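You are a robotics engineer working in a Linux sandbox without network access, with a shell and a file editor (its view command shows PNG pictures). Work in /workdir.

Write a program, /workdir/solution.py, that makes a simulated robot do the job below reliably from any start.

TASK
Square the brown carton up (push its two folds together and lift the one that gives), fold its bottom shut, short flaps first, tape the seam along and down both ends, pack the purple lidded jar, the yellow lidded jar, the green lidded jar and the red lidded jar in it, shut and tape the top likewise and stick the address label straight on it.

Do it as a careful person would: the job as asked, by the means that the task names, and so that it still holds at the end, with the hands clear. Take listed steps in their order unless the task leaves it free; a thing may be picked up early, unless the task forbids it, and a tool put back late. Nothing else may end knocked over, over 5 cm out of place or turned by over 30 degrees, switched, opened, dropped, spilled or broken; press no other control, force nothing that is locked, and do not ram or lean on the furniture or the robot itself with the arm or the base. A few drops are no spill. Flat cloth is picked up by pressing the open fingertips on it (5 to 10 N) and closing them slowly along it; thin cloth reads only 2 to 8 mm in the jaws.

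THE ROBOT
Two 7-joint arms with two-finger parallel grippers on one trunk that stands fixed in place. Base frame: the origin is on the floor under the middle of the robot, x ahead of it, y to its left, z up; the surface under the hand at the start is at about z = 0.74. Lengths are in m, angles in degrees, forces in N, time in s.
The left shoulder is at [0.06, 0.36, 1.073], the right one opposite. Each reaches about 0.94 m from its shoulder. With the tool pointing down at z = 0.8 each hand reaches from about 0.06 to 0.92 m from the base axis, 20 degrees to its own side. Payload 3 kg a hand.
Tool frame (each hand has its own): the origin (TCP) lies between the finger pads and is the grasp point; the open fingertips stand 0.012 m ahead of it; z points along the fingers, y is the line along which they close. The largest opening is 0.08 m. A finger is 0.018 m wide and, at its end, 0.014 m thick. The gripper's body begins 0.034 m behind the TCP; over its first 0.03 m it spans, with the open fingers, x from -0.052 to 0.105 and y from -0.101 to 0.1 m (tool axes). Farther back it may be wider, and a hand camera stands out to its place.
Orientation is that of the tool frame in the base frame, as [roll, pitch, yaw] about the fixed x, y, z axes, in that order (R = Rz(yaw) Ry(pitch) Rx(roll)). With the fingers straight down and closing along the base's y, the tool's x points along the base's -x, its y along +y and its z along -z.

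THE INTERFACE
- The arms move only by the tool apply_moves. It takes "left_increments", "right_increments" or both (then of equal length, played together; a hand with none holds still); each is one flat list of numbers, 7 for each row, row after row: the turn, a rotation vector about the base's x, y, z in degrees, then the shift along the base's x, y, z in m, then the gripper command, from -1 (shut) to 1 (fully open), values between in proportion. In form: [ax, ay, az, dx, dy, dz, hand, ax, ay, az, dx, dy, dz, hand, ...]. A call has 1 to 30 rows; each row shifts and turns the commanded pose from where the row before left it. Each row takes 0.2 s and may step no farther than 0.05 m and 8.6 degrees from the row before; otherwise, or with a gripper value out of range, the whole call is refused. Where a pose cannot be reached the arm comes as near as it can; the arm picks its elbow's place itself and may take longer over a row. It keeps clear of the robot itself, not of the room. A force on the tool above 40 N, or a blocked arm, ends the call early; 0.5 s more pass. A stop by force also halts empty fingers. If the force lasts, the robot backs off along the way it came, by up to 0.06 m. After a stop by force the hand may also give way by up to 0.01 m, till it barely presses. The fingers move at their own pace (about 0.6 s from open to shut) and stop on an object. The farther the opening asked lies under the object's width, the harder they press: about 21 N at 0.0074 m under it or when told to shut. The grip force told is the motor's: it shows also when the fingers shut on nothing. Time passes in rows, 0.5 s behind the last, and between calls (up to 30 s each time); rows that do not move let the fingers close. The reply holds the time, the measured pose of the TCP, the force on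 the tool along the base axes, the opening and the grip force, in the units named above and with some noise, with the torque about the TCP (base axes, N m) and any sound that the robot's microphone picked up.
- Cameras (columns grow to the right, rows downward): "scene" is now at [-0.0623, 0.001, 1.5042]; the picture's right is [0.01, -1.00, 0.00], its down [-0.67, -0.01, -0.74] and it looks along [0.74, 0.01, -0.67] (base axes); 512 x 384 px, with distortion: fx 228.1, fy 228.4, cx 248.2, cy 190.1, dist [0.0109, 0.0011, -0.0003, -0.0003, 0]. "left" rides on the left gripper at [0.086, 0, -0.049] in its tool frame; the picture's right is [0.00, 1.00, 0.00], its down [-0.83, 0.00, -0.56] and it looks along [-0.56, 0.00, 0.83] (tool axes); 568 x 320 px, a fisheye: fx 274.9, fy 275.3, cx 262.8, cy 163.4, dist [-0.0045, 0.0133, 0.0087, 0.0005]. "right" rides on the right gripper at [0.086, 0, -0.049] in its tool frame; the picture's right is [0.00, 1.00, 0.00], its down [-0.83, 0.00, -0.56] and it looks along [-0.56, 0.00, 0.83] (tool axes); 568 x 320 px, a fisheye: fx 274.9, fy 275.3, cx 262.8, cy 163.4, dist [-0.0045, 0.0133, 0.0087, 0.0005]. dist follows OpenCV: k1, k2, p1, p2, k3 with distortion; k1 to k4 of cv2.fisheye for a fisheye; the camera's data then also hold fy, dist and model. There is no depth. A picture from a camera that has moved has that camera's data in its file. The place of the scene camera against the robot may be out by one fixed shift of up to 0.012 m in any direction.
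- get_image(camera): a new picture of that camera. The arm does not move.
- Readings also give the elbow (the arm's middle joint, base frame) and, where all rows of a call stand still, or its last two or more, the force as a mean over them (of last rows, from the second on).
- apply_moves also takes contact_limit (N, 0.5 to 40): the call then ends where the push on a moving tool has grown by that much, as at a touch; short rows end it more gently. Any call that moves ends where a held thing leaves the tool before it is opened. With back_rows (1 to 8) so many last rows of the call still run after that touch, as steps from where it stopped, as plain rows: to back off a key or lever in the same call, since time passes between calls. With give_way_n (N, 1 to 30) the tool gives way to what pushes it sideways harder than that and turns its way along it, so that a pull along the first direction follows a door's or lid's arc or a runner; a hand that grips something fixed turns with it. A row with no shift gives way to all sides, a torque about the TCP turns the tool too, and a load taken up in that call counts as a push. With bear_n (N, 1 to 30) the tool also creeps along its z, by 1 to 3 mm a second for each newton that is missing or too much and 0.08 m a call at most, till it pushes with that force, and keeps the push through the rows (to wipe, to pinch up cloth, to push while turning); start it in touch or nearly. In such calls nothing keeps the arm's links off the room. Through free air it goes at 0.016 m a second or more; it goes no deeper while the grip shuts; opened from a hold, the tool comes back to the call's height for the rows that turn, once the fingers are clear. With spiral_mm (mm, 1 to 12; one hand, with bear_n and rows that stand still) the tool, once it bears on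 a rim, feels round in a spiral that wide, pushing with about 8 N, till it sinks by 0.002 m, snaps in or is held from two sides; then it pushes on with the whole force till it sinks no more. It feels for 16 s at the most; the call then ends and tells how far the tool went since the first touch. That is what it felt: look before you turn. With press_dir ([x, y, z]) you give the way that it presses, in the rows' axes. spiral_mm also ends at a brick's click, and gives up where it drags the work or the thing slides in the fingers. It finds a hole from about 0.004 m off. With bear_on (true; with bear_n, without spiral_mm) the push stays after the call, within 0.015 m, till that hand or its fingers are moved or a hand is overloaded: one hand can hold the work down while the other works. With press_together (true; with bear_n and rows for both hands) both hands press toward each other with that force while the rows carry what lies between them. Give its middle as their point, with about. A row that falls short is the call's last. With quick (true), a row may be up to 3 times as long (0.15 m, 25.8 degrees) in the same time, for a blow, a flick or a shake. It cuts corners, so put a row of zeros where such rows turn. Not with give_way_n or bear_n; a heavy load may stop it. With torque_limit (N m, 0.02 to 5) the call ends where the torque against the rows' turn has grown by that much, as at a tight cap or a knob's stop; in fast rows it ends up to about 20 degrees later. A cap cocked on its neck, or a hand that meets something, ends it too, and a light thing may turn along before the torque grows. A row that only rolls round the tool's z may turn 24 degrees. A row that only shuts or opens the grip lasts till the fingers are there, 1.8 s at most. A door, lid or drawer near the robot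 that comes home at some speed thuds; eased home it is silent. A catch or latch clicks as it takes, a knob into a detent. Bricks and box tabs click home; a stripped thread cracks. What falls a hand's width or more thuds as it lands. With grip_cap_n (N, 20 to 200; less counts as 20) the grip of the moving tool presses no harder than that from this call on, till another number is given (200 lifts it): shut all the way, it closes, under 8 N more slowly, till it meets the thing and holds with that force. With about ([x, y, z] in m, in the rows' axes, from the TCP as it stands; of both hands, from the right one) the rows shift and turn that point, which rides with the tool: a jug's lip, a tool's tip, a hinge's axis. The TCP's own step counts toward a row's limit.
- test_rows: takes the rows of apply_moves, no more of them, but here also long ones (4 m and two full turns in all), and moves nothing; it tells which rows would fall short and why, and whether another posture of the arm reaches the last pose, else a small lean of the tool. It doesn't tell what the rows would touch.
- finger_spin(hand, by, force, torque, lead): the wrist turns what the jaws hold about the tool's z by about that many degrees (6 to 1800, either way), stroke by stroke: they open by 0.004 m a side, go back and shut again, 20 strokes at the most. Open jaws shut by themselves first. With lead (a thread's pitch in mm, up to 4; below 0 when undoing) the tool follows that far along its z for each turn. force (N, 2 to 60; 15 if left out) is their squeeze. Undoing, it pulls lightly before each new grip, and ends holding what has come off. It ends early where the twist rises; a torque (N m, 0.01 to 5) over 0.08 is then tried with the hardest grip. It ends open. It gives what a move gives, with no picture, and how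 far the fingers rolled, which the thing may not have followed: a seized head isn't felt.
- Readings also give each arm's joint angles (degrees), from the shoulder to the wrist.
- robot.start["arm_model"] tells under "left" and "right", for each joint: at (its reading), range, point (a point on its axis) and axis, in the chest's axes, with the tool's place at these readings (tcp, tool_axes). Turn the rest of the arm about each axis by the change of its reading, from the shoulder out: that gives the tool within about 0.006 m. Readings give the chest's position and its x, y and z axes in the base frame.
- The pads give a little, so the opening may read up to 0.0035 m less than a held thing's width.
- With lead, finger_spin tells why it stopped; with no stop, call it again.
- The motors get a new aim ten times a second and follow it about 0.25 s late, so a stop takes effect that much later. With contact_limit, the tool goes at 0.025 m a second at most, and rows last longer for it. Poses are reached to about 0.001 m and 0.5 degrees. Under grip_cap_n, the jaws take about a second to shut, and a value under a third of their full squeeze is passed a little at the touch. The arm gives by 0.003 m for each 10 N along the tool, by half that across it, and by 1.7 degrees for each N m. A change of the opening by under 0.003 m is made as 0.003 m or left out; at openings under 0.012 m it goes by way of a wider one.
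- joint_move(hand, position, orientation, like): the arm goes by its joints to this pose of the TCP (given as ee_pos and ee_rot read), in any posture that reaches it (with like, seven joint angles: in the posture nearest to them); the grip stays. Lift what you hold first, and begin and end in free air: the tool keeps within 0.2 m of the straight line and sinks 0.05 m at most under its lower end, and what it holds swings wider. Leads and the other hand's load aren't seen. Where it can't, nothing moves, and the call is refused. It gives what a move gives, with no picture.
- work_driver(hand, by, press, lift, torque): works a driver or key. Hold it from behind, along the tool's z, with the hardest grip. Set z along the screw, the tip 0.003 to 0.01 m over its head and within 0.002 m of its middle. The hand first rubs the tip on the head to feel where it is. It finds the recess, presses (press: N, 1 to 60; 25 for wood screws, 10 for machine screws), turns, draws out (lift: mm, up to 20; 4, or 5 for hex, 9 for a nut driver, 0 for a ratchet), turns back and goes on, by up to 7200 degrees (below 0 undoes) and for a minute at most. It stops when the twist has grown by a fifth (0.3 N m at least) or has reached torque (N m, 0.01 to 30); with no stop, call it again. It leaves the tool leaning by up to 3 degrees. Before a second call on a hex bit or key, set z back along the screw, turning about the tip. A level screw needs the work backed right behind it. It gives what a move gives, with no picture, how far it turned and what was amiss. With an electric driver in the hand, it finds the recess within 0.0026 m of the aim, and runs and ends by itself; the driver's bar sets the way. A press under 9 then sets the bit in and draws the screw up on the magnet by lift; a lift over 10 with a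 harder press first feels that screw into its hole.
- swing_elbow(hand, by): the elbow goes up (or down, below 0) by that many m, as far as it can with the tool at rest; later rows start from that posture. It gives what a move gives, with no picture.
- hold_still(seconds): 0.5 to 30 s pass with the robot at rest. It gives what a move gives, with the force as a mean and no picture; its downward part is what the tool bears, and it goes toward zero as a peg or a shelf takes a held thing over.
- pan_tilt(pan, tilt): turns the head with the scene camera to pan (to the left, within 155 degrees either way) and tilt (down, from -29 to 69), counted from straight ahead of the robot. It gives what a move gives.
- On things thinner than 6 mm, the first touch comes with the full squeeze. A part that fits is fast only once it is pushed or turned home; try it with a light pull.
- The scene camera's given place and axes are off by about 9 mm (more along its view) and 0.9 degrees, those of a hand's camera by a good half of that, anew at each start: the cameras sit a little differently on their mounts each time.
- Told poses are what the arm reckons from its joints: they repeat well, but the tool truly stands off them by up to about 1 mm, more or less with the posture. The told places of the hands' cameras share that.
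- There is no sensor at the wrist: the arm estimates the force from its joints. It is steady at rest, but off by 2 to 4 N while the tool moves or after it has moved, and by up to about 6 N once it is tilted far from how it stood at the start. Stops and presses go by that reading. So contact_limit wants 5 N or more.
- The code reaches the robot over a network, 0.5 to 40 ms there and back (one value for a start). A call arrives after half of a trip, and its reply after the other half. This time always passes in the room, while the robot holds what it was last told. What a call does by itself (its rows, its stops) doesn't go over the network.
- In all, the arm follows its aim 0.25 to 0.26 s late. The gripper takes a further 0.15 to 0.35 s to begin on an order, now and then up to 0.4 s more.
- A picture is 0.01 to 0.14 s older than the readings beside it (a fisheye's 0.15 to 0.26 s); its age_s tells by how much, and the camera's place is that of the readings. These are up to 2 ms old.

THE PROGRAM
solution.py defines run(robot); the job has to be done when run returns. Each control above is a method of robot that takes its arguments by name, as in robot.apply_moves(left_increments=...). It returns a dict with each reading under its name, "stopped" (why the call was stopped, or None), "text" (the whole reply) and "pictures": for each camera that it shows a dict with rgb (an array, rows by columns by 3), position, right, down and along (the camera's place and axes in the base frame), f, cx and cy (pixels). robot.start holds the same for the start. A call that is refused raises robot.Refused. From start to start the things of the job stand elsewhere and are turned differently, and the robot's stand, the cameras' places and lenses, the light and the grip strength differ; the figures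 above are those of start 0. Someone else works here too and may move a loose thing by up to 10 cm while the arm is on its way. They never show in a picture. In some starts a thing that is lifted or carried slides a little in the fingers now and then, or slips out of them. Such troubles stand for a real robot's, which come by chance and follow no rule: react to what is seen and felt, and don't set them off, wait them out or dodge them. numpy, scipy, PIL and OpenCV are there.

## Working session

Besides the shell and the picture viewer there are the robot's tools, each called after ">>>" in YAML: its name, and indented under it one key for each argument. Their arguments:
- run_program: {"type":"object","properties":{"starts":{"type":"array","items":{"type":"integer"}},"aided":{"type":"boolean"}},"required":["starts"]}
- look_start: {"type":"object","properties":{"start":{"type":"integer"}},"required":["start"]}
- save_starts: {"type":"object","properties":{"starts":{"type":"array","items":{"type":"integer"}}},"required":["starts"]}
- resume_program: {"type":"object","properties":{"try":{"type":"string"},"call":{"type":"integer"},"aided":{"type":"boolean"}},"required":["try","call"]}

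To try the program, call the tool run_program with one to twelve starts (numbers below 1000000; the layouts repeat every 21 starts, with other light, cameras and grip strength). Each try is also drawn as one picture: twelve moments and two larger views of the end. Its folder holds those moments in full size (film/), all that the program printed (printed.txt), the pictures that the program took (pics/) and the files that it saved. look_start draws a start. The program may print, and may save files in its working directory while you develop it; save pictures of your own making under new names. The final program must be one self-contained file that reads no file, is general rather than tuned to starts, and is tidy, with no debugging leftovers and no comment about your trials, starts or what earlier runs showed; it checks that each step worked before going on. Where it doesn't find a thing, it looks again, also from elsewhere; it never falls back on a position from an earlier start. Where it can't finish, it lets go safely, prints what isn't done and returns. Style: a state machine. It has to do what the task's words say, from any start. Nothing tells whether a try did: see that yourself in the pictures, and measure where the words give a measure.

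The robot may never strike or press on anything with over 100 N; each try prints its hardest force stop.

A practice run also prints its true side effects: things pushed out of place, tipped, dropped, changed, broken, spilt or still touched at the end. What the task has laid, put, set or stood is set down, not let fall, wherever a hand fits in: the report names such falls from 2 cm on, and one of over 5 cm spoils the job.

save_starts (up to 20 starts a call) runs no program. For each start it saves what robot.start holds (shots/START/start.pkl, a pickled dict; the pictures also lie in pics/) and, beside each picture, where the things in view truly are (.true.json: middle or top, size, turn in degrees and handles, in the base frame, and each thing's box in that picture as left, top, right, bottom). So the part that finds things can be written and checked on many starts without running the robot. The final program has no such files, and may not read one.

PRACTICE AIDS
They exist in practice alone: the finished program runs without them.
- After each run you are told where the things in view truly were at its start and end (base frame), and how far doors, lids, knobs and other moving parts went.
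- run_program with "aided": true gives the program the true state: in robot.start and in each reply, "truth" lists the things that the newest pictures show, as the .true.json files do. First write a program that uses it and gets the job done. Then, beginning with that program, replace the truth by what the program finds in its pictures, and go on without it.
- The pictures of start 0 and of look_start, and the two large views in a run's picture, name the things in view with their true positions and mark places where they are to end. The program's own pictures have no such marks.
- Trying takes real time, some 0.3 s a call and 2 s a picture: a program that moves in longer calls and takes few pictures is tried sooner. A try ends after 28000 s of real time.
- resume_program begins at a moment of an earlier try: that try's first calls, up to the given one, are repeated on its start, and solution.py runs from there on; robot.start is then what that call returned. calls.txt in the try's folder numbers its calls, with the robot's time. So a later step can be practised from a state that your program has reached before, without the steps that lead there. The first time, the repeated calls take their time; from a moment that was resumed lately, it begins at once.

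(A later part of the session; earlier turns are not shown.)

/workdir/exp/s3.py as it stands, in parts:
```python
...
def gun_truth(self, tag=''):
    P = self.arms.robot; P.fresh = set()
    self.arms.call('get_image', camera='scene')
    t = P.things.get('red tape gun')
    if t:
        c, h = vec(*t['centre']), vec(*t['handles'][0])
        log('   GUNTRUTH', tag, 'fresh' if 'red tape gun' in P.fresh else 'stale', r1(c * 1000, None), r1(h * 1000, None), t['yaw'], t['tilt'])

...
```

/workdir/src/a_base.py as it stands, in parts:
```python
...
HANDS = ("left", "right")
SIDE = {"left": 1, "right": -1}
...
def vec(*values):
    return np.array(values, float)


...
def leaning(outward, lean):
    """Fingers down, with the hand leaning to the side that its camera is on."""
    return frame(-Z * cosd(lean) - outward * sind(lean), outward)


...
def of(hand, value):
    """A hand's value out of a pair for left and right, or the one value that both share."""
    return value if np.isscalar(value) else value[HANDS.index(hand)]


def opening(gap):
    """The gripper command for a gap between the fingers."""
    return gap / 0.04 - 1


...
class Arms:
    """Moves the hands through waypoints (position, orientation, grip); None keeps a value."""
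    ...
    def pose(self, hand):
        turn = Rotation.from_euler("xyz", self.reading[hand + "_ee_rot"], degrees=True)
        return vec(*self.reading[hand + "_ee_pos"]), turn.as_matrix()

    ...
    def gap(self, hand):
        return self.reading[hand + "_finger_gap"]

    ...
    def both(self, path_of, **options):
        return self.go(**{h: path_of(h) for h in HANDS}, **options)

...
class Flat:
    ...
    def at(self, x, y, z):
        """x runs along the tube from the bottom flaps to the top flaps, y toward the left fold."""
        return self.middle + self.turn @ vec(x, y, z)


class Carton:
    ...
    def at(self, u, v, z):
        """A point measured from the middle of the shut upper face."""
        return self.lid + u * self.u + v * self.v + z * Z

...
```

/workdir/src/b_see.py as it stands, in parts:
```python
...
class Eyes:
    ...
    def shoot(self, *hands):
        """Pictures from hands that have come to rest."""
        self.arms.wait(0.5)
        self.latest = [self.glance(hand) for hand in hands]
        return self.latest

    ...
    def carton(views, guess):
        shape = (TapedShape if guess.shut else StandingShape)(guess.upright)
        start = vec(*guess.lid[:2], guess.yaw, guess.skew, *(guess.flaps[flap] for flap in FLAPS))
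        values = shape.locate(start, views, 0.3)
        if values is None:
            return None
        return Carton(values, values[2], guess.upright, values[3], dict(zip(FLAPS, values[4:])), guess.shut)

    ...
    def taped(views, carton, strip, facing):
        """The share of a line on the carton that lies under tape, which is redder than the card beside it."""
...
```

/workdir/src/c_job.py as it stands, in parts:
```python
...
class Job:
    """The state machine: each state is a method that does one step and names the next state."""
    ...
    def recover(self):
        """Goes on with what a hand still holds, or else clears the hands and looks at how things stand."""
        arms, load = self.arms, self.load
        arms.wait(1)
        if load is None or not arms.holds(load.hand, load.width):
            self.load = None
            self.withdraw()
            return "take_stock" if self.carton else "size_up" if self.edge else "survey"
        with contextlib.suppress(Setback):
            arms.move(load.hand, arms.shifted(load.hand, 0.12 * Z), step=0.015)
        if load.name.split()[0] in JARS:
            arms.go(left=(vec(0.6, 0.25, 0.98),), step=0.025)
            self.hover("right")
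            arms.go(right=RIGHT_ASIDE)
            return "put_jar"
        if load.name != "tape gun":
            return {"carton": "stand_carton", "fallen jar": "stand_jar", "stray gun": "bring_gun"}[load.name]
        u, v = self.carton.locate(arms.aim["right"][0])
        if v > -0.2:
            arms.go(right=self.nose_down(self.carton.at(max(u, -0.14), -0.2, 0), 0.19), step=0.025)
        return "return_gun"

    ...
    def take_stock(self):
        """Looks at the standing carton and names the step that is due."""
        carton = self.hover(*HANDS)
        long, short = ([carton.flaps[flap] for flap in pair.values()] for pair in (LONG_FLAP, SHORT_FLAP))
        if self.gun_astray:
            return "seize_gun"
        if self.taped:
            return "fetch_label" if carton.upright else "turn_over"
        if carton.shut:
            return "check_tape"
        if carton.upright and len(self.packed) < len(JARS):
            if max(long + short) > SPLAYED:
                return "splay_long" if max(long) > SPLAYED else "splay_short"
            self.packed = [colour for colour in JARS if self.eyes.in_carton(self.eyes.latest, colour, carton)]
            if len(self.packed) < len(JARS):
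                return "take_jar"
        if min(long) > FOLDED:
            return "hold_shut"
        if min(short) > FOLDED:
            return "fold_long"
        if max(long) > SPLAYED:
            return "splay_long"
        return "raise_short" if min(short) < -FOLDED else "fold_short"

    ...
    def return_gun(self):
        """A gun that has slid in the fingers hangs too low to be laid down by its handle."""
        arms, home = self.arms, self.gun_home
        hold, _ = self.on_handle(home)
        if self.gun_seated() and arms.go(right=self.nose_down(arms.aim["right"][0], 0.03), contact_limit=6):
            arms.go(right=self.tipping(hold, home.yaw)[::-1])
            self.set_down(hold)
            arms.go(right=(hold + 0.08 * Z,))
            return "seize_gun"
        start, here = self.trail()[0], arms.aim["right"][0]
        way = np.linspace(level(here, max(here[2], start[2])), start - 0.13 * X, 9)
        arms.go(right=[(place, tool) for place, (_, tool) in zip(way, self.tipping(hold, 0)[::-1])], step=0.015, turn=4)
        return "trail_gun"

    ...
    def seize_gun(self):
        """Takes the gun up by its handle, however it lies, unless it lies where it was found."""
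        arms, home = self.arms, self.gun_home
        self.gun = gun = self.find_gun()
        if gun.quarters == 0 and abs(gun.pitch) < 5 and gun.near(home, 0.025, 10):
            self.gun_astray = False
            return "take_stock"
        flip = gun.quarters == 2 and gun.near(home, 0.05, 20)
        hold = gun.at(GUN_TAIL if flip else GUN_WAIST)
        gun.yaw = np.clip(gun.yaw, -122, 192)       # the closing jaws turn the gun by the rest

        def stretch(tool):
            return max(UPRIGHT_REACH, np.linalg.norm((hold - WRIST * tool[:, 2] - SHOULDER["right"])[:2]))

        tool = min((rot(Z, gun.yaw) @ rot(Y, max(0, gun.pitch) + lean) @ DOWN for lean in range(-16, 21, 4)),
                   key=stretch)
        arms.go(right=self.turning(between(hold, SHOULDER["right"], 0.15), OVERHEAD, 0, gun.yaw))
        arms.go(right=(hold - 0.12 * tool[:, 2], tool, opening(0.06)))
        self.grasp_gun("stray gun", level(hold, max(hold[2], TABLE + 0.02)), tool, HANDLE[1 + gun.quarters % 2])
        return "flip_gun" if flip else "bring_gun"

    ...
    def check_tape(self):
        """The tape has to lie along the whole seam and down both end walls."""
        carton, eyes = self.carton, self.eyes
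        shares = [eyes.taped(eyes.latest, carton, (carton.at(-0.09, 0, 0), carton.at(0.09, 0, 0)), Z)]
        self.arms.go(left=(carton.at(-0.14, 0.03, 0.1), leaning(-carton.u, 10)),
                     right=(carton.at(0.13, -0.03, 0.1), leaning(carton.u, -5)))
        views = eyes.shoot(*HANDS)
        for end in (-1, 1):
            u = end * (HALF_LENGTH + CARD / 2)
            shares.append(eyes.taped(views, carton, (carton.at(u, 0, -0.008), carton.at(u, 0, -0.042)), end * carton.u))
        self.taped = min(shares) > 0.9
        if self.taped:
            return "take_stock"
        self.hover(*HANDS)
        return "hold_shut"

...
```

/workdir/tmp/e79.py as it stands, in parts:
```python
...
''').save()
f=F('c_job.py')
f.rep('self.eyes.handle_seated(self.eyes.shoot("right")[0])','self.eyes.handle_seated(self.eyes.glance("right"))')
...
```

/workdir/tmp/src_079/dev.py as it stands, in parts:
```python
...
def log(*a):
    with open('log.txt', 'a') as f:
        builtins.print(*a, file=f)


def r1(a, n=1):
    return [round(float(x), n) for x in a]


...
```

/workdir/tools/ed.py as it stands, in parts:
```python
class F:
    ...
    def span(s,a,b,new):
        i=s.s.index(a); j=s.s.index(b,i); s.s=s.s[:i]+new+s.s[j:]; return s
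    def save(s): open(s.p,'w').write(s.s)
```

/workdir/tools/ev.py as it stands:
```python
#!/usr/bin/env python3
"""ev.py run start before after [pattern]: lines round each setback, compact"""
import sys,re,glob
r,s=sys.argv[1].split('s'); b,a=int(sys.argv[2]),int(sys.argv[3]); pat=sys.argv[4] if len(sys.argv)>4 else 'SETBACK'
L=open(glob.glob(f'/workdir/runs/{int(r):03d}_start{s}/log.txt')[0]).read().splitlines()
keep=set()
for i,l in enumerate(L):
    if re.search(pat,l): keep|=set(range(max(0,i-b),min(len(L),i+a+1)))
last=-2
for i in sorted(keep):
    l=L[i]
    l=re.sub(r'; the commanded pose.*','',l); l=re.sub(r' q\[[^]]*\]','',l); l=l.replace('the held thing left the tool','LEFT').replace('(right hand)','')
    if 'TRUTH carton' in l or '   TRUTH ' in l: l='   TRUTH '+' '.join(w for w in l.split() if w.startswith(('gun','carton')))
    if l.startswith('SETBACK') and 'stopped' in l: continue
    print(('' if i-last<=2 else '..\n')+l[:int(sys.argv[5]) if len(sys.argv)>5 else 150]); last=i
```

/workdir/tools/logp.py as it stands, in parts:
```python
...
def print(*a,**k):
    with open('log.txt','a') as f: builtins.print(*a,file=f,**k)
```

```bash
cd /workdir && cut -c1-200 runs/081_start42/log.txt
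```

```text
== tape_near_end (after call 169) jut 0.6 hang 0.3
170 t320 roll:1400 |R [353,-47,955] F[0.1,2.6,0.1] g22.0 q[10,-5,22,169,142,76,-73] >> heard: rip
171 t321 roll:1400 |R [353,-48,956] F[0.1,2.6,0.2] g22.0 q[10,-5,22,169,141,76,-72]
172 t321 roll:1400 |R [358,-48,956] F[0.0,4.2,-2.2] g22.0 q[10,-5,22,168,141,76,-72]
173 t322 roll:1400 |R [360,-48,955] F[-3.5,3.7,-1.7] g22.0 q[9,-4,22,168,140,76,-72] >> heard: rip
174 t323 roll:1400 |R [361,-49,955] F[-5.7,3.7,-1.1] g22.0 q[9,-4,22,168,140,76,-72]
175 t324 roll:1400 |R [362,-49,955] F[-6.4,4.7,-0.6] g22.0 q[9,-4,22,167,140,76,-72]
176 t325 roll:1400 |R [362,-49,944] F[-6.8,6.2,1.4] g22.0 q[9,-1,21,167,140,77,-74] T[-0.25,0.32,-0.54] >> heard: rip
177 t326 roll:1400 |R [363,-48,933] F[-7.9,4.5,0.9] g22.0 q[8,2,21,166,139,78,-76] T[-0.09,0.41,-0.65]
178 t327 roll:1400 |R [363,-48,921] F[-7.2,4.5,0.4] g22.0 q[8,5,21,165,138,79,-78] T[-0.13,0.46,-0.6] >> heard: rip
179 t328 roll:1400 |R [363,-49,910] F[-7.4,4.3,0.6] g22.0 q[8,8,20,164,138,80,-80] T[-0.29,0.6,-0.42]
== lay_gun (after call 179)
180 t333 lay_gun:1471 |R [722,-482,795] F[-1.3,1.3,-2.9] g22.0 q[12,44,-22,105,50,26,-60] >> heard: snap
181 t335 set_down:1011 |R [722,-482,763] F[-1.3,0.4,-2.6] g22.0 q[10,48,-20,103,52,24,-62]
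182 t336 set_down:1013 |R [722,-481,763] F[-0.7,1.0,0.9] g48.0 q[10,48,-20,103,52,24,-62]
183 t338 lay_gun:1474 |L [680,-22,936] F[-2.9,4.7,0.1] g49.9 q[11,37,18,94,41,44,-99] |R [722,-480,782] F[-2.3,-1.0,0.1] g48.0 q[11,45,-21,104,50,25,-60]
184 t339 lay_gun:1475 |L [670,84,1053] F[-0.8,2.4,-0.3] g49.9 q[18,20,4,95,9,62,-76] |R [722,-481,842] F[0.9,0.0,-0.4] g48.0 q[14,38,-25,107,45,29,-56]
== seize_gun (after call 184)
185 t341 find:1034 |R [602,-420,996] F[0.6,0.0,-0.1] g80.1 q[38,6,-45,124,5,51,-10]
   GUN [684,-491,769] ypr [13,0,0] score [[0.58]] ERR [1.7,-1.2,-0.0,-0.7]
== take_stock (after call 187)
188 t347 find:1034 |L [634,16,1052] F[-1.1,2.4,-1.2] g80.1 q[25,21,6,94,3,63,-66] |R [617,-162,1054] F[-0.2,0.8,0.1] g80.1 q[52,9,-35,112,11,59,-73]
   CARTON [656,-75] yaw -3.8 skew -2.3 [90,90,90,90] score [[0.46]] ERR [0.7,0.0,0.3]
== check_tape (after call 191)
   TAPED 1.0 score [0.55] 
192 t352 check_tape:1555 |L [573,-12,1031] F[-1.3,2.3,-0.7] g80.1 q[-24,30,68,108,-33,56,11] |R [712,-134,1031] F[-1.8,0.4,0.5] g80.1 q[38,27,-23,89,12,63,-125] >> left hand out of reach, approached a
SETBACK check_tape the left hand fell short of its aim
   TRUTH carton[648,-147,861]y-4t90 purple[771,291,782]y-103t0 yellow[763,201,782]y-85t0 green[857,283,782]y-90t0 red[849,193,782]y-107t0 label[826,-281,815]y-85t0
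```

```bash
cd /workdir && grep "^192" runs/081_start42/log.txt | cut -c150-; python3 tools/ev.py 78s54 4 0 SETBACK 330; grep -h "check_tape:" runs/072_start4[2-5]/log.txt | cut -c1-260
```

```text
12,63,-125] >> left hand out of reach, approached as far as the arm can: row 8 (row 8: the arm would meet the other arm; short by 0.005 m and 4.0 degrees)
..
   CARTON [666,-79] yaw -3.8 skew -1.7 [90,90,90,90] score [[0.46]] ERR [0.1,-0.6,0.1]
== check_tape (after call 701)
   TAPED 1.0 score [0.61] 
702 t1246 check_tape:1527 |L [592,-10,1036] F[0.6,0.7,1.4] g79.6 |R [710,-142,1033] F[2.0,0.0,1.9] g80.0 >> left hand out of reach, approached as far as the arm can: row 7 (row 7: the arm would meet the other arm; short by 0.005 m and 4.0 degrees)
SETBACK check_tape the left hand fell short of its aim
200 t377 check_tape:1486 |L [519,-37,1012] F[-1.0,0.7,-0.3] g80.1 |R [786,-117,1009] F[-1.0,-0.3,-0.5] g80.1
463 t888 check_tape:1486 |L [506,-27,946] F[-0.2,0.8,-0.4] g79.6 |R [764,-121,941] F[0.0,-1.4,0.3] g80.1
201 t384 check_tape:1486 |L [520,-38,1012] F[0.3,0.8,0.7] g80.0 |R [789,-114,1010] F[-2.0,-0.1,-0.6] g80.0
462 t894 check_tape:1486 |L [516,-35,944] F[1.4,0.0,-0.9] g80.0 |R [781,-120,942] F[-0.3,-2.4,0.2] g80.0
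201 t375 check_tape:1486 |L [515,-46,1013] F[-0.1,2.1,3.1] g79.9 |R [780,-116,1011] F[-1.5,2.7,0.6] g79.9
462 t884 check_tape:1486 |L [504,-31,946] F[0.4,1.1,1.5] g79.9 |R [766,-122,944] F[-2.8,3.4,1.0] g79.9
208 t400 check_tape:1486 |L [520,-45,1013] F[0.6,0.1,1.8] g80.0 |R [786,-120,1011] F[-0.2,-0.1,-0.8] g80.0
469 t904 check_tape:1486 |L [512,-33,946] F[2.8,0.8,0.3] g79.7 |R [772,-129,942] F[0.1,-0.9,-1.1] g80.0
```

```bash
cd /workdir/tools && cat > ../tmp/e80.py <<'E'
from ed import F
f=F('c_job.py')
f.span('''        carton, eyes = self.carton, self.eyes
        shares''','''        for end in (-1, 1):''','''        arms, carton, eyes = self.arms, self.carton, self.eyes

        def over_end(hand, aside):
            end = -SIDE[hand]
            return carton.at(end * 0.135, SIDE[hand] * aside, 0.1), leaning(end * carton.u, of(hand, (10, -5)))

        shares = [eyes.taped(eyes.latest, carton, (carton.at(-0.09, 0, 0), carton.at(0.09, 0, 0)), Z)]
        arms.both(lambda h: [over_end(h, 0.13), over_end(h, 0.03)])
        views = eyes.shoot(*HANDS)
        arms.both(lambda h: over_end(h, 0.13))
''')
f.save()
E
PYTHONPATH=.:$PYTHONPATH python3 ../tmp/e80.py && cd .. && cat > exp/s8.py <<'E'
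# real carton; the fingers let go of the gun for a moment at a random row of its flight
import random
INJ = dict(plan=None, rows=0, state=None, fails=0)
KINDS = [('take_gun', 3, 34), ('carry_gun', 0, 6), ('carry_gun', 6, 14), ('tape_far_end', 0, 8), ('tape_far_end', 17, 27), ('lay_gun', 9, 20)]
def gun_truth(job, tag):
    P = job.arms.robot; P.fresh = set()
    for c in ('scene', 'right', 'left'):
        _call(job.arms, 'get_image', camera=c)
    t = P.things.get('red tape gun')
    log('   GUNTRUTH', tag, *(('fresh' if 'red tape gun' in P.fresh else 'stale', r1(vec(*t['centre']) * 1000, None), r1(vec(*t['handles'][0]) * 1000, None), t['yaw'], t['tilt']) if t else ()))

_call = Arms.call
def call(self, control, **kw):
    job = self.robot.job
    if INJ['plan'] is None and job.gun_home is not None:
        rng = random.Random(SEED + int(job.gun_home.yaw * 1e4))
        picks = sorted(rng.choices(PICK, k=COUNT), key=lambda k: k == 5)
        INJ['plan'] = [(KINDS[k][0], rng.randrange(*KINDS[k][1:])) for k in picks]
        log('   PLAN', INJ['plan'])
    if INJ['state'] != job.state:
        INJ['state'], INJ['rows'] = job.state, 0
    plan = INJ['plan']
    if control != 'apply_moves' or list(kw) != ['right_increments'] or not plan or job.load is None or job.state != plan[0][0]:
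        return _call(self, control, **kw)
    rows = np.reshape(kw['right_increments'], (-1, 7))
    k = plan[0][1] - INJ['rows']
    INJ['rows'] += len(rows)
    if k >= len(rows):
        return _call(self, control, **kw)
    spec = plan.pop(0)
    if k > 0:
        r = _call(self, control, right_increments=rows[:k].ravel().tolist())
        if r['stopped']:
            return r
    _call(self, control, right_increments=[0, 0, 0, 0, 0, 0, opening(0.028)] * 2 + [0, 0, 0, 0, 0, 0, -1] * 5)
    log('   INJECTED', spec, r1(self.pose('right')[0] * 1000, None), 'gap', self.gap('right'))
    if self.gap('right') < 0.005:
        r = dict(_call(self, 'hold_still', seconds=1))
        gun_truth(job, 'dropped')
        r['stopped'] = 'INJ: the held thing left the tool'
        return r
    gun_truth(job, 'held')
    return _call(self, control, right_increments=rows[k:].ravel().tolist())
Arms.call = call

_step = Job.step
def step(self):
    if self.state == 'take_stock' and not self.gun_astray:
        INJ['fails'] = 0
        for k in [k for k in self.visits if k[0] != 'take_stock']:
            del self.visits[k]
    if self.state == 'recover':
        INJ['fails'] += 1
    if INJ['fails'] > 4 or self.arms.reading['time'] > 1500 or self.state == STOP_AT:
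        log('   DRILL END', self.state, INJ)
        raise Halt
    return _step(self)
Job.step = step
E
echo "SEED=1; PICK=[0,1,2,3,4,5]; COUNT=4; STOP_AT='turn_over'" > exp/d8.py; python3 tools/build.py x=exp/s8.py,exp/d8.py strict=0; cat > tools/story.py <<'E'
#!/usr/bin/env python3
"""story.py run [starts]: one-line story of the gun recovery per start"""
import sys,glob,re
for d in sorted(glob.glob(f'/workdir/runs/{int(sys.argv[1]):03d}_*')):
    if len(sys.argv)>2 and d.split('start')[1] not in sys.argv[2:]: continue
    out=[];on=False
    for l in open(d+'/log.txt'):
        l=l.strip().replace(', ',',')
        if l.startswith(('INJECTED','RANDOM','DRILL ')) : out.append('\n   '+l[:70]); on=True
        elif l.startswith('GUNTRUTH'): out.append('T'+l[8:])
        elif l.startswith('SETBACK'):
            on=True
            if 'INJ' not in l: out.append('!!'+re.sub(r'stopped in |\(right hand\)|the force on the tool passed its limit at|\(the readings.*|; the comm.*|the ','',l[8:])[:60])
        elif l.startswith('== ') and on:
            s=l.split()[1]
            if s in ('flip_gun','bring_gun','trail_gun','drag_gun','return_gun'): out.append(s[:-4])
            if s in ('hold_shut','check_tape','turn_over'): out.append('OK:'+s); on=False
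        elif l.startswith('GUN ') and on: out.append('G'+' '.join(l.split()[1:4]).replace(' ypr ',''))
        elif 'Error' in l: out.append(l)
    print(d.split('_')[-1],' '.join(out))
E
chmod +x tools/story.py
```

```text
(no output)
```

>>> run_program:
  starts: [62,64,66,58,60,1,11,14,15,18]
  aided: true

```text
start 62: the program ran to its end; ended at 419 s after 264 calls; force stops 0; side effects: none; picture: runs/082_start62/film.png
truly, at the start (base frame, m): brown carton middle [0.75, 0.02, 0.742], turned -90.0 degrees; purple lidded jar middle [0.762, 0.29, 0.782], turned -98.0 degrees; brown carton inside top [0.705, 0.02, 0.813], turned -90.0 degrees; yellow lidded jar middle [0.762, 0.2, 0.782], turned -80.0 degrees; green lidded jar middle [0.848, 0.29, 0.782], turned -85.0 degrees; red lidded jar middle [0.848, 0.2, 0.782], turned -102.0 degrees; address label middle [0.859, -0.31, 0.815], turned -90.0 degrees; brown carton right bottom flap middle [0.668, -0.145, 0.744], turned to -0.0 degrees (shut 90.0, open 0.0); brown carton back bottom flap middle [0.664, -0.12, 0.751], turned to 0.0 degrees (shut 90.0, open 0.0); brown carton back wall middle [0.75, -0.12, 0.751], turned to 178.0 degrees (shut 90.0, open 0.0); red tape gun middle [0.745, -0.425, 0.769], turned 10.0 degrees; parcel board middle [0.805, 0.245, 0.745], turned -90.0 degrees; brown carton front bottom flap middle [0.664, 0.02, 0.742], turned to 0.0 degrees (shut 90.0, open 0.0); brown carton back top flap middle [0.836, -0.12, 0.751], turned to 0.0 degrees (shut 90.0, open 0.0); brown carton left bottom flap middle [0.668, 0.045, 0.748], turned to 0.0 degrees (shut 90.0, open 0.0); label feeder middle [0.885, -0.31, 0.777], turned -90.0 degrees
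truly, at the end (base frame, m): brown carton middle [0.634, -0.143, 0.861], turned -5.0 degrees; purple lidded jar middle [0.762, 0.29, 0.782], turned -98.0 degrees; brown carton inside top [0.64, -0.071, 0.906], turned -5.0 degrees; yellow lidded jar middle [0.762, 0.2, 0.782], turned -80.0 degrees; green lidded jar middle [0.848, 0.29, 0.782], turned -85.0 degrees; red lidded jar middle [0.848, 0.2, 0.782], turned -102.0 degrees; address label middle [0.859, -0.31, 0.815], turned -90.0 degrees; brown carton back bottom flap middle [0.649, -0.028, 0.934], turned to 52.4 degrees (shut 90.0, open 0.0); brown carton left bottom flap middle [0.582, -0.067, 0.909], turned to 88.4 degrees (shut 90.0, open 0.0); brown carton front bottom flap middle [0.636, -0.114, 0.934], turned to 52.6 degrees (shut 90.0, open 0.0); brown carton right bottom flap middle [0.704, -0.075, 0.909], turned to 88.4 degrees (shut 90.0, open 0.0); brown carton back wall middle [0.651, 0.0, 0.861], turned to 92.1 degrees (shut 90.0, open 0.0); brown carton left wall middle [0.546, -0.063, 0.861], turned to 87.9 degrees (shut 90.0, open 0.0); brown carton right wall middle [0.739, -0.08, 0.861], turned to 87.9 degrees (shut 90.0, open 0.0); brown carton back top flap middle [0.651, -0.001, 0.775], turned to 1.1 degrees (shut 90.0, open 0.0); red tape gun middle [0.852, -0.134, 0.789], turned -126.0 degrees
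truly, parts that move: brown carton right bottom flap turns from 90 (shut) to 0 (open) degrees: -0 at the start, -0 to 100.5 on the way, 88.4 at the end; brown carton back bottom flap turns from 90 (shut) to 0 (open) degrees: 0 at the start, -89.1 to 90.5 on the way, 52.4 at the end; brown carton back wall turns from 90 (shut) to 0 (open) degrees: 178 at the start, 46.9 to 178 on the way, 92.1 at the end; brown carton front bottom flap turns from 90 (shut) to 0 (open) degrees: 0 at the start, -88.3 to 90.3 on the way, 52.6 at the end; brown carton back top flap turns from 90 (shut) to 0 (open) degrees: 0 at the start, -1 to 1.1 on the way, 1.1 at the end; brown carton left bottom flap turns from 90 (shut) to 0 (open) degrees: 0 at the start, 0 to 104.7 on the way, 88.4 at the end; brown carton left wall turns from 90 (shut) to 0 (open) degrees: 2 at the start, 2 to 89.9 on the way, 87.9 at the end; brown carton right wall turns from 90 (shut) to 0 (open) degrees: 2 at the start, 2 to 133.1 on the way, 87.9 at the end
Setback in carry_gun: INJ: the held thing left the tool
Setback in seize_gun: the tape gun is not to be seen
Setback in seize_gun: the tape gun is not to be seen
Setback in seize_gun: the tape gun is not to be seen
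Setback in seize_gun: the tape gun is not to be seen

start 64: the program ran to its end; ended at 514 s after 295 calls; force stops 1, the hardest at 49 N; side effects: tape gun on the floor; picture: runs/082_start64/film.png
truly, at the start (base frame, m): brown carton middle [0.724, 0.006, 0.742], turned -105.0 degrees; purple lidded jar middle [0.762, 0.29, 0.782], turned -98.0 degrees; brown carton inside top [0.681, 0.017, 0.813], turned -105.0 degrees; yellow lidded jar middle [0.762, 0.2, 0.782], turned -80.0 degrees; green lidded jar middle [0.848, 0.29, 0.782], turned -85.0 degrees; red lidded jar middle [0.848, 0.2, 0.782], turned -102.0 degrees; address label middle [0.849, -0.3, 0.815], turned -83.0 degrees; brown carton back bottom flap middle [0.605, -0.108, 0.751], turned to 0.0 degrees (shut 90.0, open 0.0); brown carton right bottom flap middle [0.602, -0.133, 0.744], turned to -0.0 degrees (shut 90.0, open 0.0); brown carton back wall middle [0.688, -0.13, 0.751], turned to 178.0 degrees (shut 90.0, open 0.0); brown carton front bottom flap middle [0.64, 0.028, 0.742], turned to 0.0 degrees (shut 90.0, open 0.0); brown carton left bottom flap middle [0.65, 0.051, 0.748], turned to 0.0 degrees (shut 90.0, open 0.0); brown carton back top flap middle [0.772, -0.152, 0.751], turned to 0.0 degrees (shut 90.0, open 0.0); brown carton left wall middle [0.73, 0.03, 0.748], turned to 2.0 degrees (shut 90.0, open 0.0); brown carton front top flap middle [0.807, -0.016, 0.742], turned to 0.0 degrees (shut 90.0, open 0.0); brown carton left top flap middle [0.81, 0.009, 0.748], turned to 0.0 degrees (shut 90.0, open 0.0)
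truly, at the end (base frame, m): brown carton middle [0.64, -0.148, 0.861], turned -6.0 degrees; purple lidded jar middle [0.762, 0.29, 0.782], turned -98.0 degrees; brown carton inside top [0.647, -0.077, 0.906], turned -6.0 degrees; yellow lidded jar middle [0.762, 0.2, 0.782], turned -80.0 degrees; green lidded jar middle [0.848, 0.29, 0.782], turned -85.0 degrees; red lidded jar middle [0.848, 0.2, 0.782], turned -102.0 degrees; address label middle [0.849, -0.3, 0.815], turned -83.0 degrees; brown carton back bottom flap middle [0.655, -0.034, 0.934], turned to 52.2 degrees (shut 90.0, open 0.0); brown carton left bottom flap middle [0.588, -0.072, 0.91], turned to 88.0 degrees (shut 90.0, open 0.0); brown carton front bottom flap middle [0.643, -0.12, 0.934], turned to 52.4 degrees (shut 90.0, open 0.0); brown carton right bottom flap middle [0.71, -0.083, 0.91], turned to 88.0 degrees (shut 90.0, open 0.0); brown carton back wall middle [0.658, -0.006, 0.861], turned to 91.5 degrees (shut 90.0, open 0.0); brown carton left wall middle [0.553, -0.067, 0.861], turned to 88.5 degrees (shut 90.0, open 0.0); brown carton right wall middle [0.745, -0.087, 0.861], turned to 88.5 degrees (shut 90.0, open 0.0); brown carton back top flap middle [0.658, -0.006, 0.775], turned to 0.2 degrees (shut 90.0, open 0.0); label feeder middle [0.875, -0.297, 0.777], turned -83.0 degrees
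truly, parts that move: brown carton back bottom flap turns from 90 (shut) to 0 (open) degrees: 0 at the start, -89.4 to 90.5 on the way, 52.2 at the end; brown carton right bottom flap turns from 90 (shut) to 0 (open) degrees: -0 at the start, -0 to 100.1 on the way, 88 at the end; brown carton back wall turns from 90 (shut) to 0 (open) degrees: 178 at the start, 47.3 to 178 on the way, 91.5 at the end; brown carton front bottom flap turns from 90 (shut) to 0 (open) degrees: 0 at the start, -89.1 to 90.3 on the way, 52.4 at the end; brown carton left bottom flap turns from 90 (shut) to 0 (open) degrees: 0 at the start, 0 to 102.9 on the way, 88 at the end; brown carton back top flap turns from 90 (shut) to 0 (open) degrees: 0 at the start, -1.3 to 1 on the way, 0.2 at the end; brown carton left wall turns from 90 (shut) to 0 (open) degrees: 2 at the start, 2 to 89.7 on the way, 88.5 at the end; brown carton front top flap turns from 90 (shut) to 0 (open) degrees: 0 at the start, -0.2 to 6.3 on the way, 1.3 at the end
Setback in tape_far_end: the tape gun has slid in the fingers
Setback in return_gun: stopped in row 13 (right hand): the held thing left the tool; the commanded pose is now the measured one
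Setback in trail_gun: stopped in row 12 (right hand): the force on the tool passed its limit at 49 N (the readings are from after the stop); the commanded pose is now the measured one
Setback in seize_gun: the tape gun is not to be seen
Setback in seize_gun: the tape gun is not to be seen

start 66: the program ran to its end; ended at 446 s after 250 calls; force stops 1, the hardest at 48 N; side effects: tape gun on the floor; picture: runs/082_start66/film.png
truly, at the start (base frame, m): brown carton middle [0.722, -0.006, 0.742], turned -103.0 degrees; purple lidded jar middle [0.748, 0.287, 0.782], turned -85.0 degrees; brown carton inside top [0.678, 0.004, 0.813], turned -103.0 degrees; yellow lidded jar middle [0.768, 0.199, 0.782], turned -67.0 degrees; green lidded jar middle [0.832, 0.306, 0.782], turned -72.0 degrees; red lidded jar middle [0.852, 0.218, 0.782], turned -89.0 degrees; address label middle [0.848, -0.295, 0.815], turned -93.0 degrees; brown carton back bottom flap middle [0.606, -0.123, 0.751], turned to 0.0 degrees (shut 90.0, open 0.0); brown carton right bottom flap middle [0.604, -0.148, 0.744], turned to -0.0 degrees (shut 90.0, open 0.0); brown carton back wall middle [0.69, -0.142, 0.751], turned to 178.0 degrees (shut 90.0, open 0.0); brown carton front bottom flap middle [0.637, 0.014, 0.742], turned to 0.0 degrees (shut 90.0, open 0.0); parcel board middle [0.8, 0.253, 0.745], turned -77.0 degrees; brown carton left bottom flap middle [0.647, 0.037, 0.748], turned to 0.0 degrees (shut 90.0, open 0.0); brown carton back top flap middle [0.774, -0.162, 0.751], turned to 0.0 degrees (shut 90.0, open 0.0); brown carton left wall middle [0.727, 0.018, 0.748], turned to 2.0 degrees (shut 90.0, open 0.0); brown carton front top flap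 middle [0.806, -0.026, 0.742], turned to 0.0 degrees (shut 90.0, open 0.0)
truly, at the end (base frame, m): brown carton middle [0.64, -0.153, 0.861], turned -6.0 degrees; purple lidded jar middle [0.748, 0.287, 0.782], turned -85.0 degrees; brown carton inside top [0.647, -0.081, 0.906], turned -6.0 degrees; yellow lidded jar middle [0.768, 0.199, 0.782], turned -67.0 degrees; green lidded jar middle [0.832, 0.306, 0.782], turned -72.0 degrees; red lidded jar middle [0.852, 0.218, 0.782], turned -89.0 degrees; address label middle [0.848, -0.295, 0.815], turned -93.0 degrees; brown carton back bottom flap middle [0.656, -0.038, 0.934], turned to 52.4 degrees (shut 90.0, open 0.0); brown carton left bottom flap middle [0.589, -0.076, 0.909], turned to 88.3 degrees (shut 90.0, open 0.0); brown carton front bottom flap middle [0.643, -0.124, 0.934], turned to 52.6 degrees (shut 90.0, open 0.0); brown carton right bottom flap middle [0.711, -0.086, 0.909], turned to 88.3 degrees (shut 90.0, open 0.0); brown carton back wall middle [0.659, -0.01, 0.861], turned to 91.9 degrees (shut 90.0, open 0.0); brown carton left wall middle [0.553, -0.072, 0.861], turned to 88.1 degrees (shut 90.0, open 0.0); brown carton right wall middle [0.746, -0.091, 0.861], turned to 88.1 degrees (shut 90.0, open 0.0); brown carton back top flap middle [0.659, -0.01, 0.775], turned to 0.1 degrees (shut 90.0, open 0.0); brown carton left top flap middle [0.553, -0.072, 0.779], turned to 0.0 degrees (shut 90.0, open 0.0)
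truly, parts that move: brown carton back bottom flap turns from 90 (shut) to 0 (open) degrees: 0 at the start, -89.3 to 90.5 on the way, 52.4 at the end; brown carton right bottom flap turns from 90 (shut) to 0 (open) degrees: -0 at the start, -0 to 100.4 on the way, 88.3 at the end; brown carton back wall turns from 90 (shut) to 0 (open) degrees: 178 at the start, 46.8 to 178 on the way, 91.9 at the end; brown carton front bottom flap turns from 90 (shut) to 0 (open) degrees: 0 at the start, -88.9 to 90.3 on the way, 52.6 at the end; brown carton left bottom flap turns from 90 (shut) to 0 (open) degrees: 0 at the start, 0 to 105.4 on the way, 88.3 at the end; brown carton back top flap turns from 90 (shut) to 0 (open) degrees: 0 at the start, -1.2 to 0.6 on the way, 0.1 at the end; brown carton left wall turns from 90 (shut) to 0 (open) degrees: 2 at the start, 2 to 89.7 on the way, 88.1 at the end; brown carton front top flap turns from 90 (shut) to 0 (open) degrees: 0 at the start, -2.3 to 8.1 on the way, 1.4 at the end
Setback in tape_far_end: the tape gun has slid in the fingers
Setback in return_gun: the right hand fell short of its aim
Setback in return_gun: stopped in row 6 (right hand): the held thing left the tool; the commanded pose is now the measured one
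Setback in trail_gun: stopped in row 11 (right hand): the force on the tool passed its limit at 48 N (the readings are from after the stop); the commanded pose is now the measured one
Setback in recover: the right hand fell short of its aim

start 58: the program ran to its end; ended at 683 s after 408 calls; force stops 0; side effects: none; picture: runs/082_start58/film.png
truly, at the start (base frame, m): brown carton middle [0.716, 0.044, 0.742], turned -108.0 degrees; purple lidded jar middle [0.767, 0.31, 0.782], turned -100.0 degrees; brown carton inside top [0.674, 0.057, 0.813], turned -108.0 degrees; yellow lidded jar middle [0.764, 0.22, 0.782], turned -82.0 degrees; green lidded jar middle [0.853, 0.307, 0.782], turned -87.0 degrees; red lidded jar middle [0.85, 0.217, 0.782], turned -104.0 degrees; address label middle [0.832, -0.296, 0.815], turned -81.0 degrees; brown carton back bottom flap middle [0.591, -0.063, 0.751], turned to 0.0 degrees (shut 90.0, open 0.0); brown carton back wall middle [0.674, -0.09, 0.751], turned to 178.0 degrees (shut 90.0, open 0.0); brown carton back top flap middle [0.756, -0.116, 0.751], turned to 0.0 degrees (shut 90.0, open 0.0); brown carton front bottom flap middle [0.634, 0.07, 0.742], turned to 0.0 degrees (shut 90.0, open 0.0); brown carton left bottom flap middle [0.645, 0.093, 0.748], turned to 0.0 degrees (shut 90.0, open 0.0); brown carton left wall middle [0.724, 0.068, 0.748], turned to 2.0 degrees (shut 90.0, open 0.0); parcel board middle [0.809, 0.264, 0.745], turned -92.0 degrees; brown carton front top flap middle [0.798, 0.018, 0.742], turned to 0.0 degrees (shut 90.0, open 0.0); brown carton left top flap middle [0.802, 0.043, 0.748], turned to 0.0 degrees (shut 90.0, open 0.0)
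truly, at the end (base frame, m): brown carton middle [0.651, -0.147, 0.861], turned -5.0 degrees; purple lidded jar middle [0.767, 0.31, 0.782], turned -100.0 degrees; brown carton inside top [0.657, -0.075, 0.906], turned -5.0 degrees; yellow lidded jar middle [0.764, 0.22, 0.782], turned -82.0 degrees; green lidded jar middle [0.853, 0.307, 0.782], turned -87.0 degrees; red lidded jar middle [0.85, 0.217, 0.782], turned -104.0 degrees; address label middle [0.832, -0.296, 0.815], turned -81.0 degrees; brown carton back bottom flap middle [0.664, -0.04, 0.912], turned to 90.3 degrees (shut 90.0, open 0.0); brown carton front bottom flap middle [0.654, -0.111, 0.912], turned to 90.3 degrees (shut 90.0, open 0.0); brown carton left bottom flap middle [0.598, -0.07, 0.908], turned to 90.0 degrees (shut 90.0, open 0.0); brown carton right bottom flap middle [0.72, -0.08, 0.908], turned to 90.0 degrees (shut 90.0, open 0.0); brown carton back wall middle [0.668, -0.004, 0.861], turned to 91.5 degrees (shut 90.0, open 0.0); brown carton left wall middle [0.563, -0.066, 0.861], turned to 88.5 degrees (shut 90.0, open 0.0); brown carton right wall middle [0.756, -0.085, 0.861], turned to 88.5 degrees (shut 90.0, open 0.0); brown carton back top flap middle [0.668, -0.005, 0.775], turned to 1.8 degrees (shut 90.0, open 0.0); brown carton front top flap middle [0.651, -0.147, 0.775], turned to 0.3 degrees (shut 90.0, open 0.0)
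truly, parts that move: brown carton back bottom flap turns from 90 (shut) to 0 (open) degrees: 0 at the start, -88.9 to 90.6 on the way, 90.3 at the end; brown carton back wall turns from 90 (shut) to 0 (open) degrees: 178 at the start, 47 to 178 on the way, 91.5 at the end; brown carton back top flap turns from 90 (shut) to 0 (open) degrees: 0 at the start, -1.3 to 1.8 on the way, 1.8 at the end; brown carton front bottom flap turns from 90 (shut) to 0 (open) degrees: 0 at the start, -89 to 90.3 on the way, 90.3 at the end; brown carton left bottom flap turns from 90 (shut) to 0 (open) degrees: 0 at the start, 0 to 105.3 on the way, 90 at the end; brown carton left wall turns from 90 (shut) to 0 (open) degrees: 2 at the start, 2 to 89.2 on the way, 88.5 at the end; brown carton front top flap turns from 90 (shut) to 0 (open) degrees: 0 at the start, -2.2 to 5.9 on the way, 0.3 at the end; brown carton left top flap turns from 90 (shut) to 0 (open) degrees: 0 at the start, 0 to 0 on the way, 0 at the end
Setback in tape_far_end: the tape gun has slid in the fingers
Setback in return_gun: the right hand fell short of its aim
Setback in return_gun: the right hand fell short of its aim
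Setback in return_gun: the right hand fell short of its aim
Setback in tape_far_end: the tape gun has slid in the fingers
Setback in return_gun: the right hand fell short of its aim
Setback in return_gun: the right hand fell short of its aim
Setback in carry_gun: the tape gun has slid in the fingers
Setback in return_gun: the right hand fell short of its aim

start 60: the program ran to its end; ended at 667 s after 399 calls; force stops 0; side effects: jam label is still touched; picture: runs/082_start60/film.png
truly, at the start (base frame, m): brown carton middle [0.729, 0.015, 0.742], turned -96.0 degrees; purple lidded jar middle [0.762, 0.29, 0.782], turned -98.0 degrees; brown carton inside top [0.685, 0.02, 0.813], turned -96.0 degrees; yellow lidded jar middle [0.762, 0.2, 0.782], turned -80.0 degrees; green lidded jar middle [0.848, 0.29, 0.782], turned -85.0 degrees; red lidded jar middle [0.848, 0.2, 0.782], turned -102.0 degrees; address label middle [0.841, -0.3, 0.815], turned -84.0 degrees; brown carton back bottom flap middle [0.63, -0.115, 0.751], turned to 0.0 degrees (shut 90.0, open 0.0); brown carton back wall middle [0.716, -0.124, 0.751], turned to 178.0 degrees (shut 90.0, open 0.0); brown carton front bottom flap middle [0.644, 0.024, 0.742], turned to 0.0 degrees (shut 90.0, open 0.0); brown carton left bottom flap middle [0.65, 0.049, 0.748], turned to 0.0 degrees (shut 90.0, open 0.0); brown carton back top flap middle [0.801, -0.132, 0.751], turned to 0.0 degrees (shut 90.0, open 0.0); parcel board middle [0.805, 0.245, 0.745], turned -90.0 degrees; brown carton left wall middle [0.732, 0.04, 0.748], turned to 2.0 degrees (shut 90.0, open 0.0); brown carton front top flap middle [0.815, 0.007, 0.742], turned to 0.0 degrees (shut 90.0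, open 0.0); brown carton left top flap middle [0.814, 0.032, 0.748], turned to 0.0 degrees (shut 90.0, open 0.0)
truly, at the end (base frame, m): brown carton middle [0.616, -0.139, 0.861], turned -7.0 degrees; purple lidded jar middle [0.762, 0.29, 0.782], turned -98.0 degrees; brown carton inside top [0.625, -0.067, 0.906], turned -7.0 degrees; yellow lidded jar middle [0.762, 0.2, 0.782], turned -80.0 degrees; green lidded jar middle [0.848, 0.29, 0.782], turned -85.0 degrees; red lidded jar middle [0.848, 0.2, 0.782], turned -102.0 degrees; address label middle [0.841, -0.298, 0.815], turned -85.0 degrees; red tape gun middle [0.686, -0.38, 0.789], turned 174.0 degrees; brown carton back bottom flap middle [0.634, -0.024, 0.934], turned to 52.2 degrees (shut 90.0, open 0.0); label feeder middle [0.867, -0.296, 0.777], turned -85.0 degrees; brown carton left bottom flap middle [0.566, -0.06, 0.91], turned to 87.8 degrees (shut 90.0, open 0.0); brown carton front bottom flap middle [0.619, -0.111, 0.934], turned to 52.3 degrees (shut 90.0, open 0.0); brown carton right bottom flap middle [0.687, -0.075, 0.91], turned to 87.8 degrees (shut 90.0, open 0.0); brown carton back wall middle [0.637, 0.003, 0.861], turned to 91.3 degrees (shut 90.0, open 0.0); brown carton left wall middle [0.53, -0.055, 0.861], turned to 88.7 degrees (shut 90.0, open 0.0); brown carton right wall middle [0.722, -0.08, 0.861], turned to 88.7 degrees (shut 90.0, open 0.0)
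truly, parts that move: brown carton back bottom flap turns from 90 (shut) to 0 (open) degrees: 0 at the start, -89 to 90.3 on the way, 52.2 at the end; brown carton back wall turns from 90 (shut) to 0 (open) degrees: 178 at the start, 46.9 to 178 on the way, 91.3 at the end; brown carton front bottom flap turns from 90 (shut) to 0 (open) degrees: 0 at the start, -88.4 to 90.3 on the way, 52.3 at the end; brown carton left bottom flap turns from 90 (shut) to 0 (open) degrees: 0 at the start, 0 to 102.5 on the way, 87.8 at the end; brown carton back top flap turns from 90 (shut) to 0 (open) degrees: 0 at the start, -0.8 to 1.5 on the way, 1.5 at the end; brown carton left wall turns from 90 (shut) to 0 (open) degrees: 2 at the start, 2 to 89.1 on the way, 88.7 at the end; brown carton front top flap turns from 90 (shut) to 0 (open) degrees: 0 at the start, -1.9 to 5 on the way, -0.2 at the end; brown carton left top flap turns from 90 (shut) to 0 (open) degrees: 0 at the start, 0 to 0 on the way, -0 at the end
Setback in take_gun: INJ: the held thing left the tool
Setback in take_gun: INJ: the held thing left the tool
Setback in carry_gun: INJ: the held thing left the tool
Setback in seize_gun: the fingers have met something above the handle
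Setback in seize_gun: the fingers have met something above the handle
Setback in seize_gun: the fingers have met something above the handle
Setback in seize_gun: the fingers have met something above the handle

start 1: the program ran to its end; ended at 551 s after 331 calls; force stops 0; side effects: none; picture: runs/082_start1/film.png
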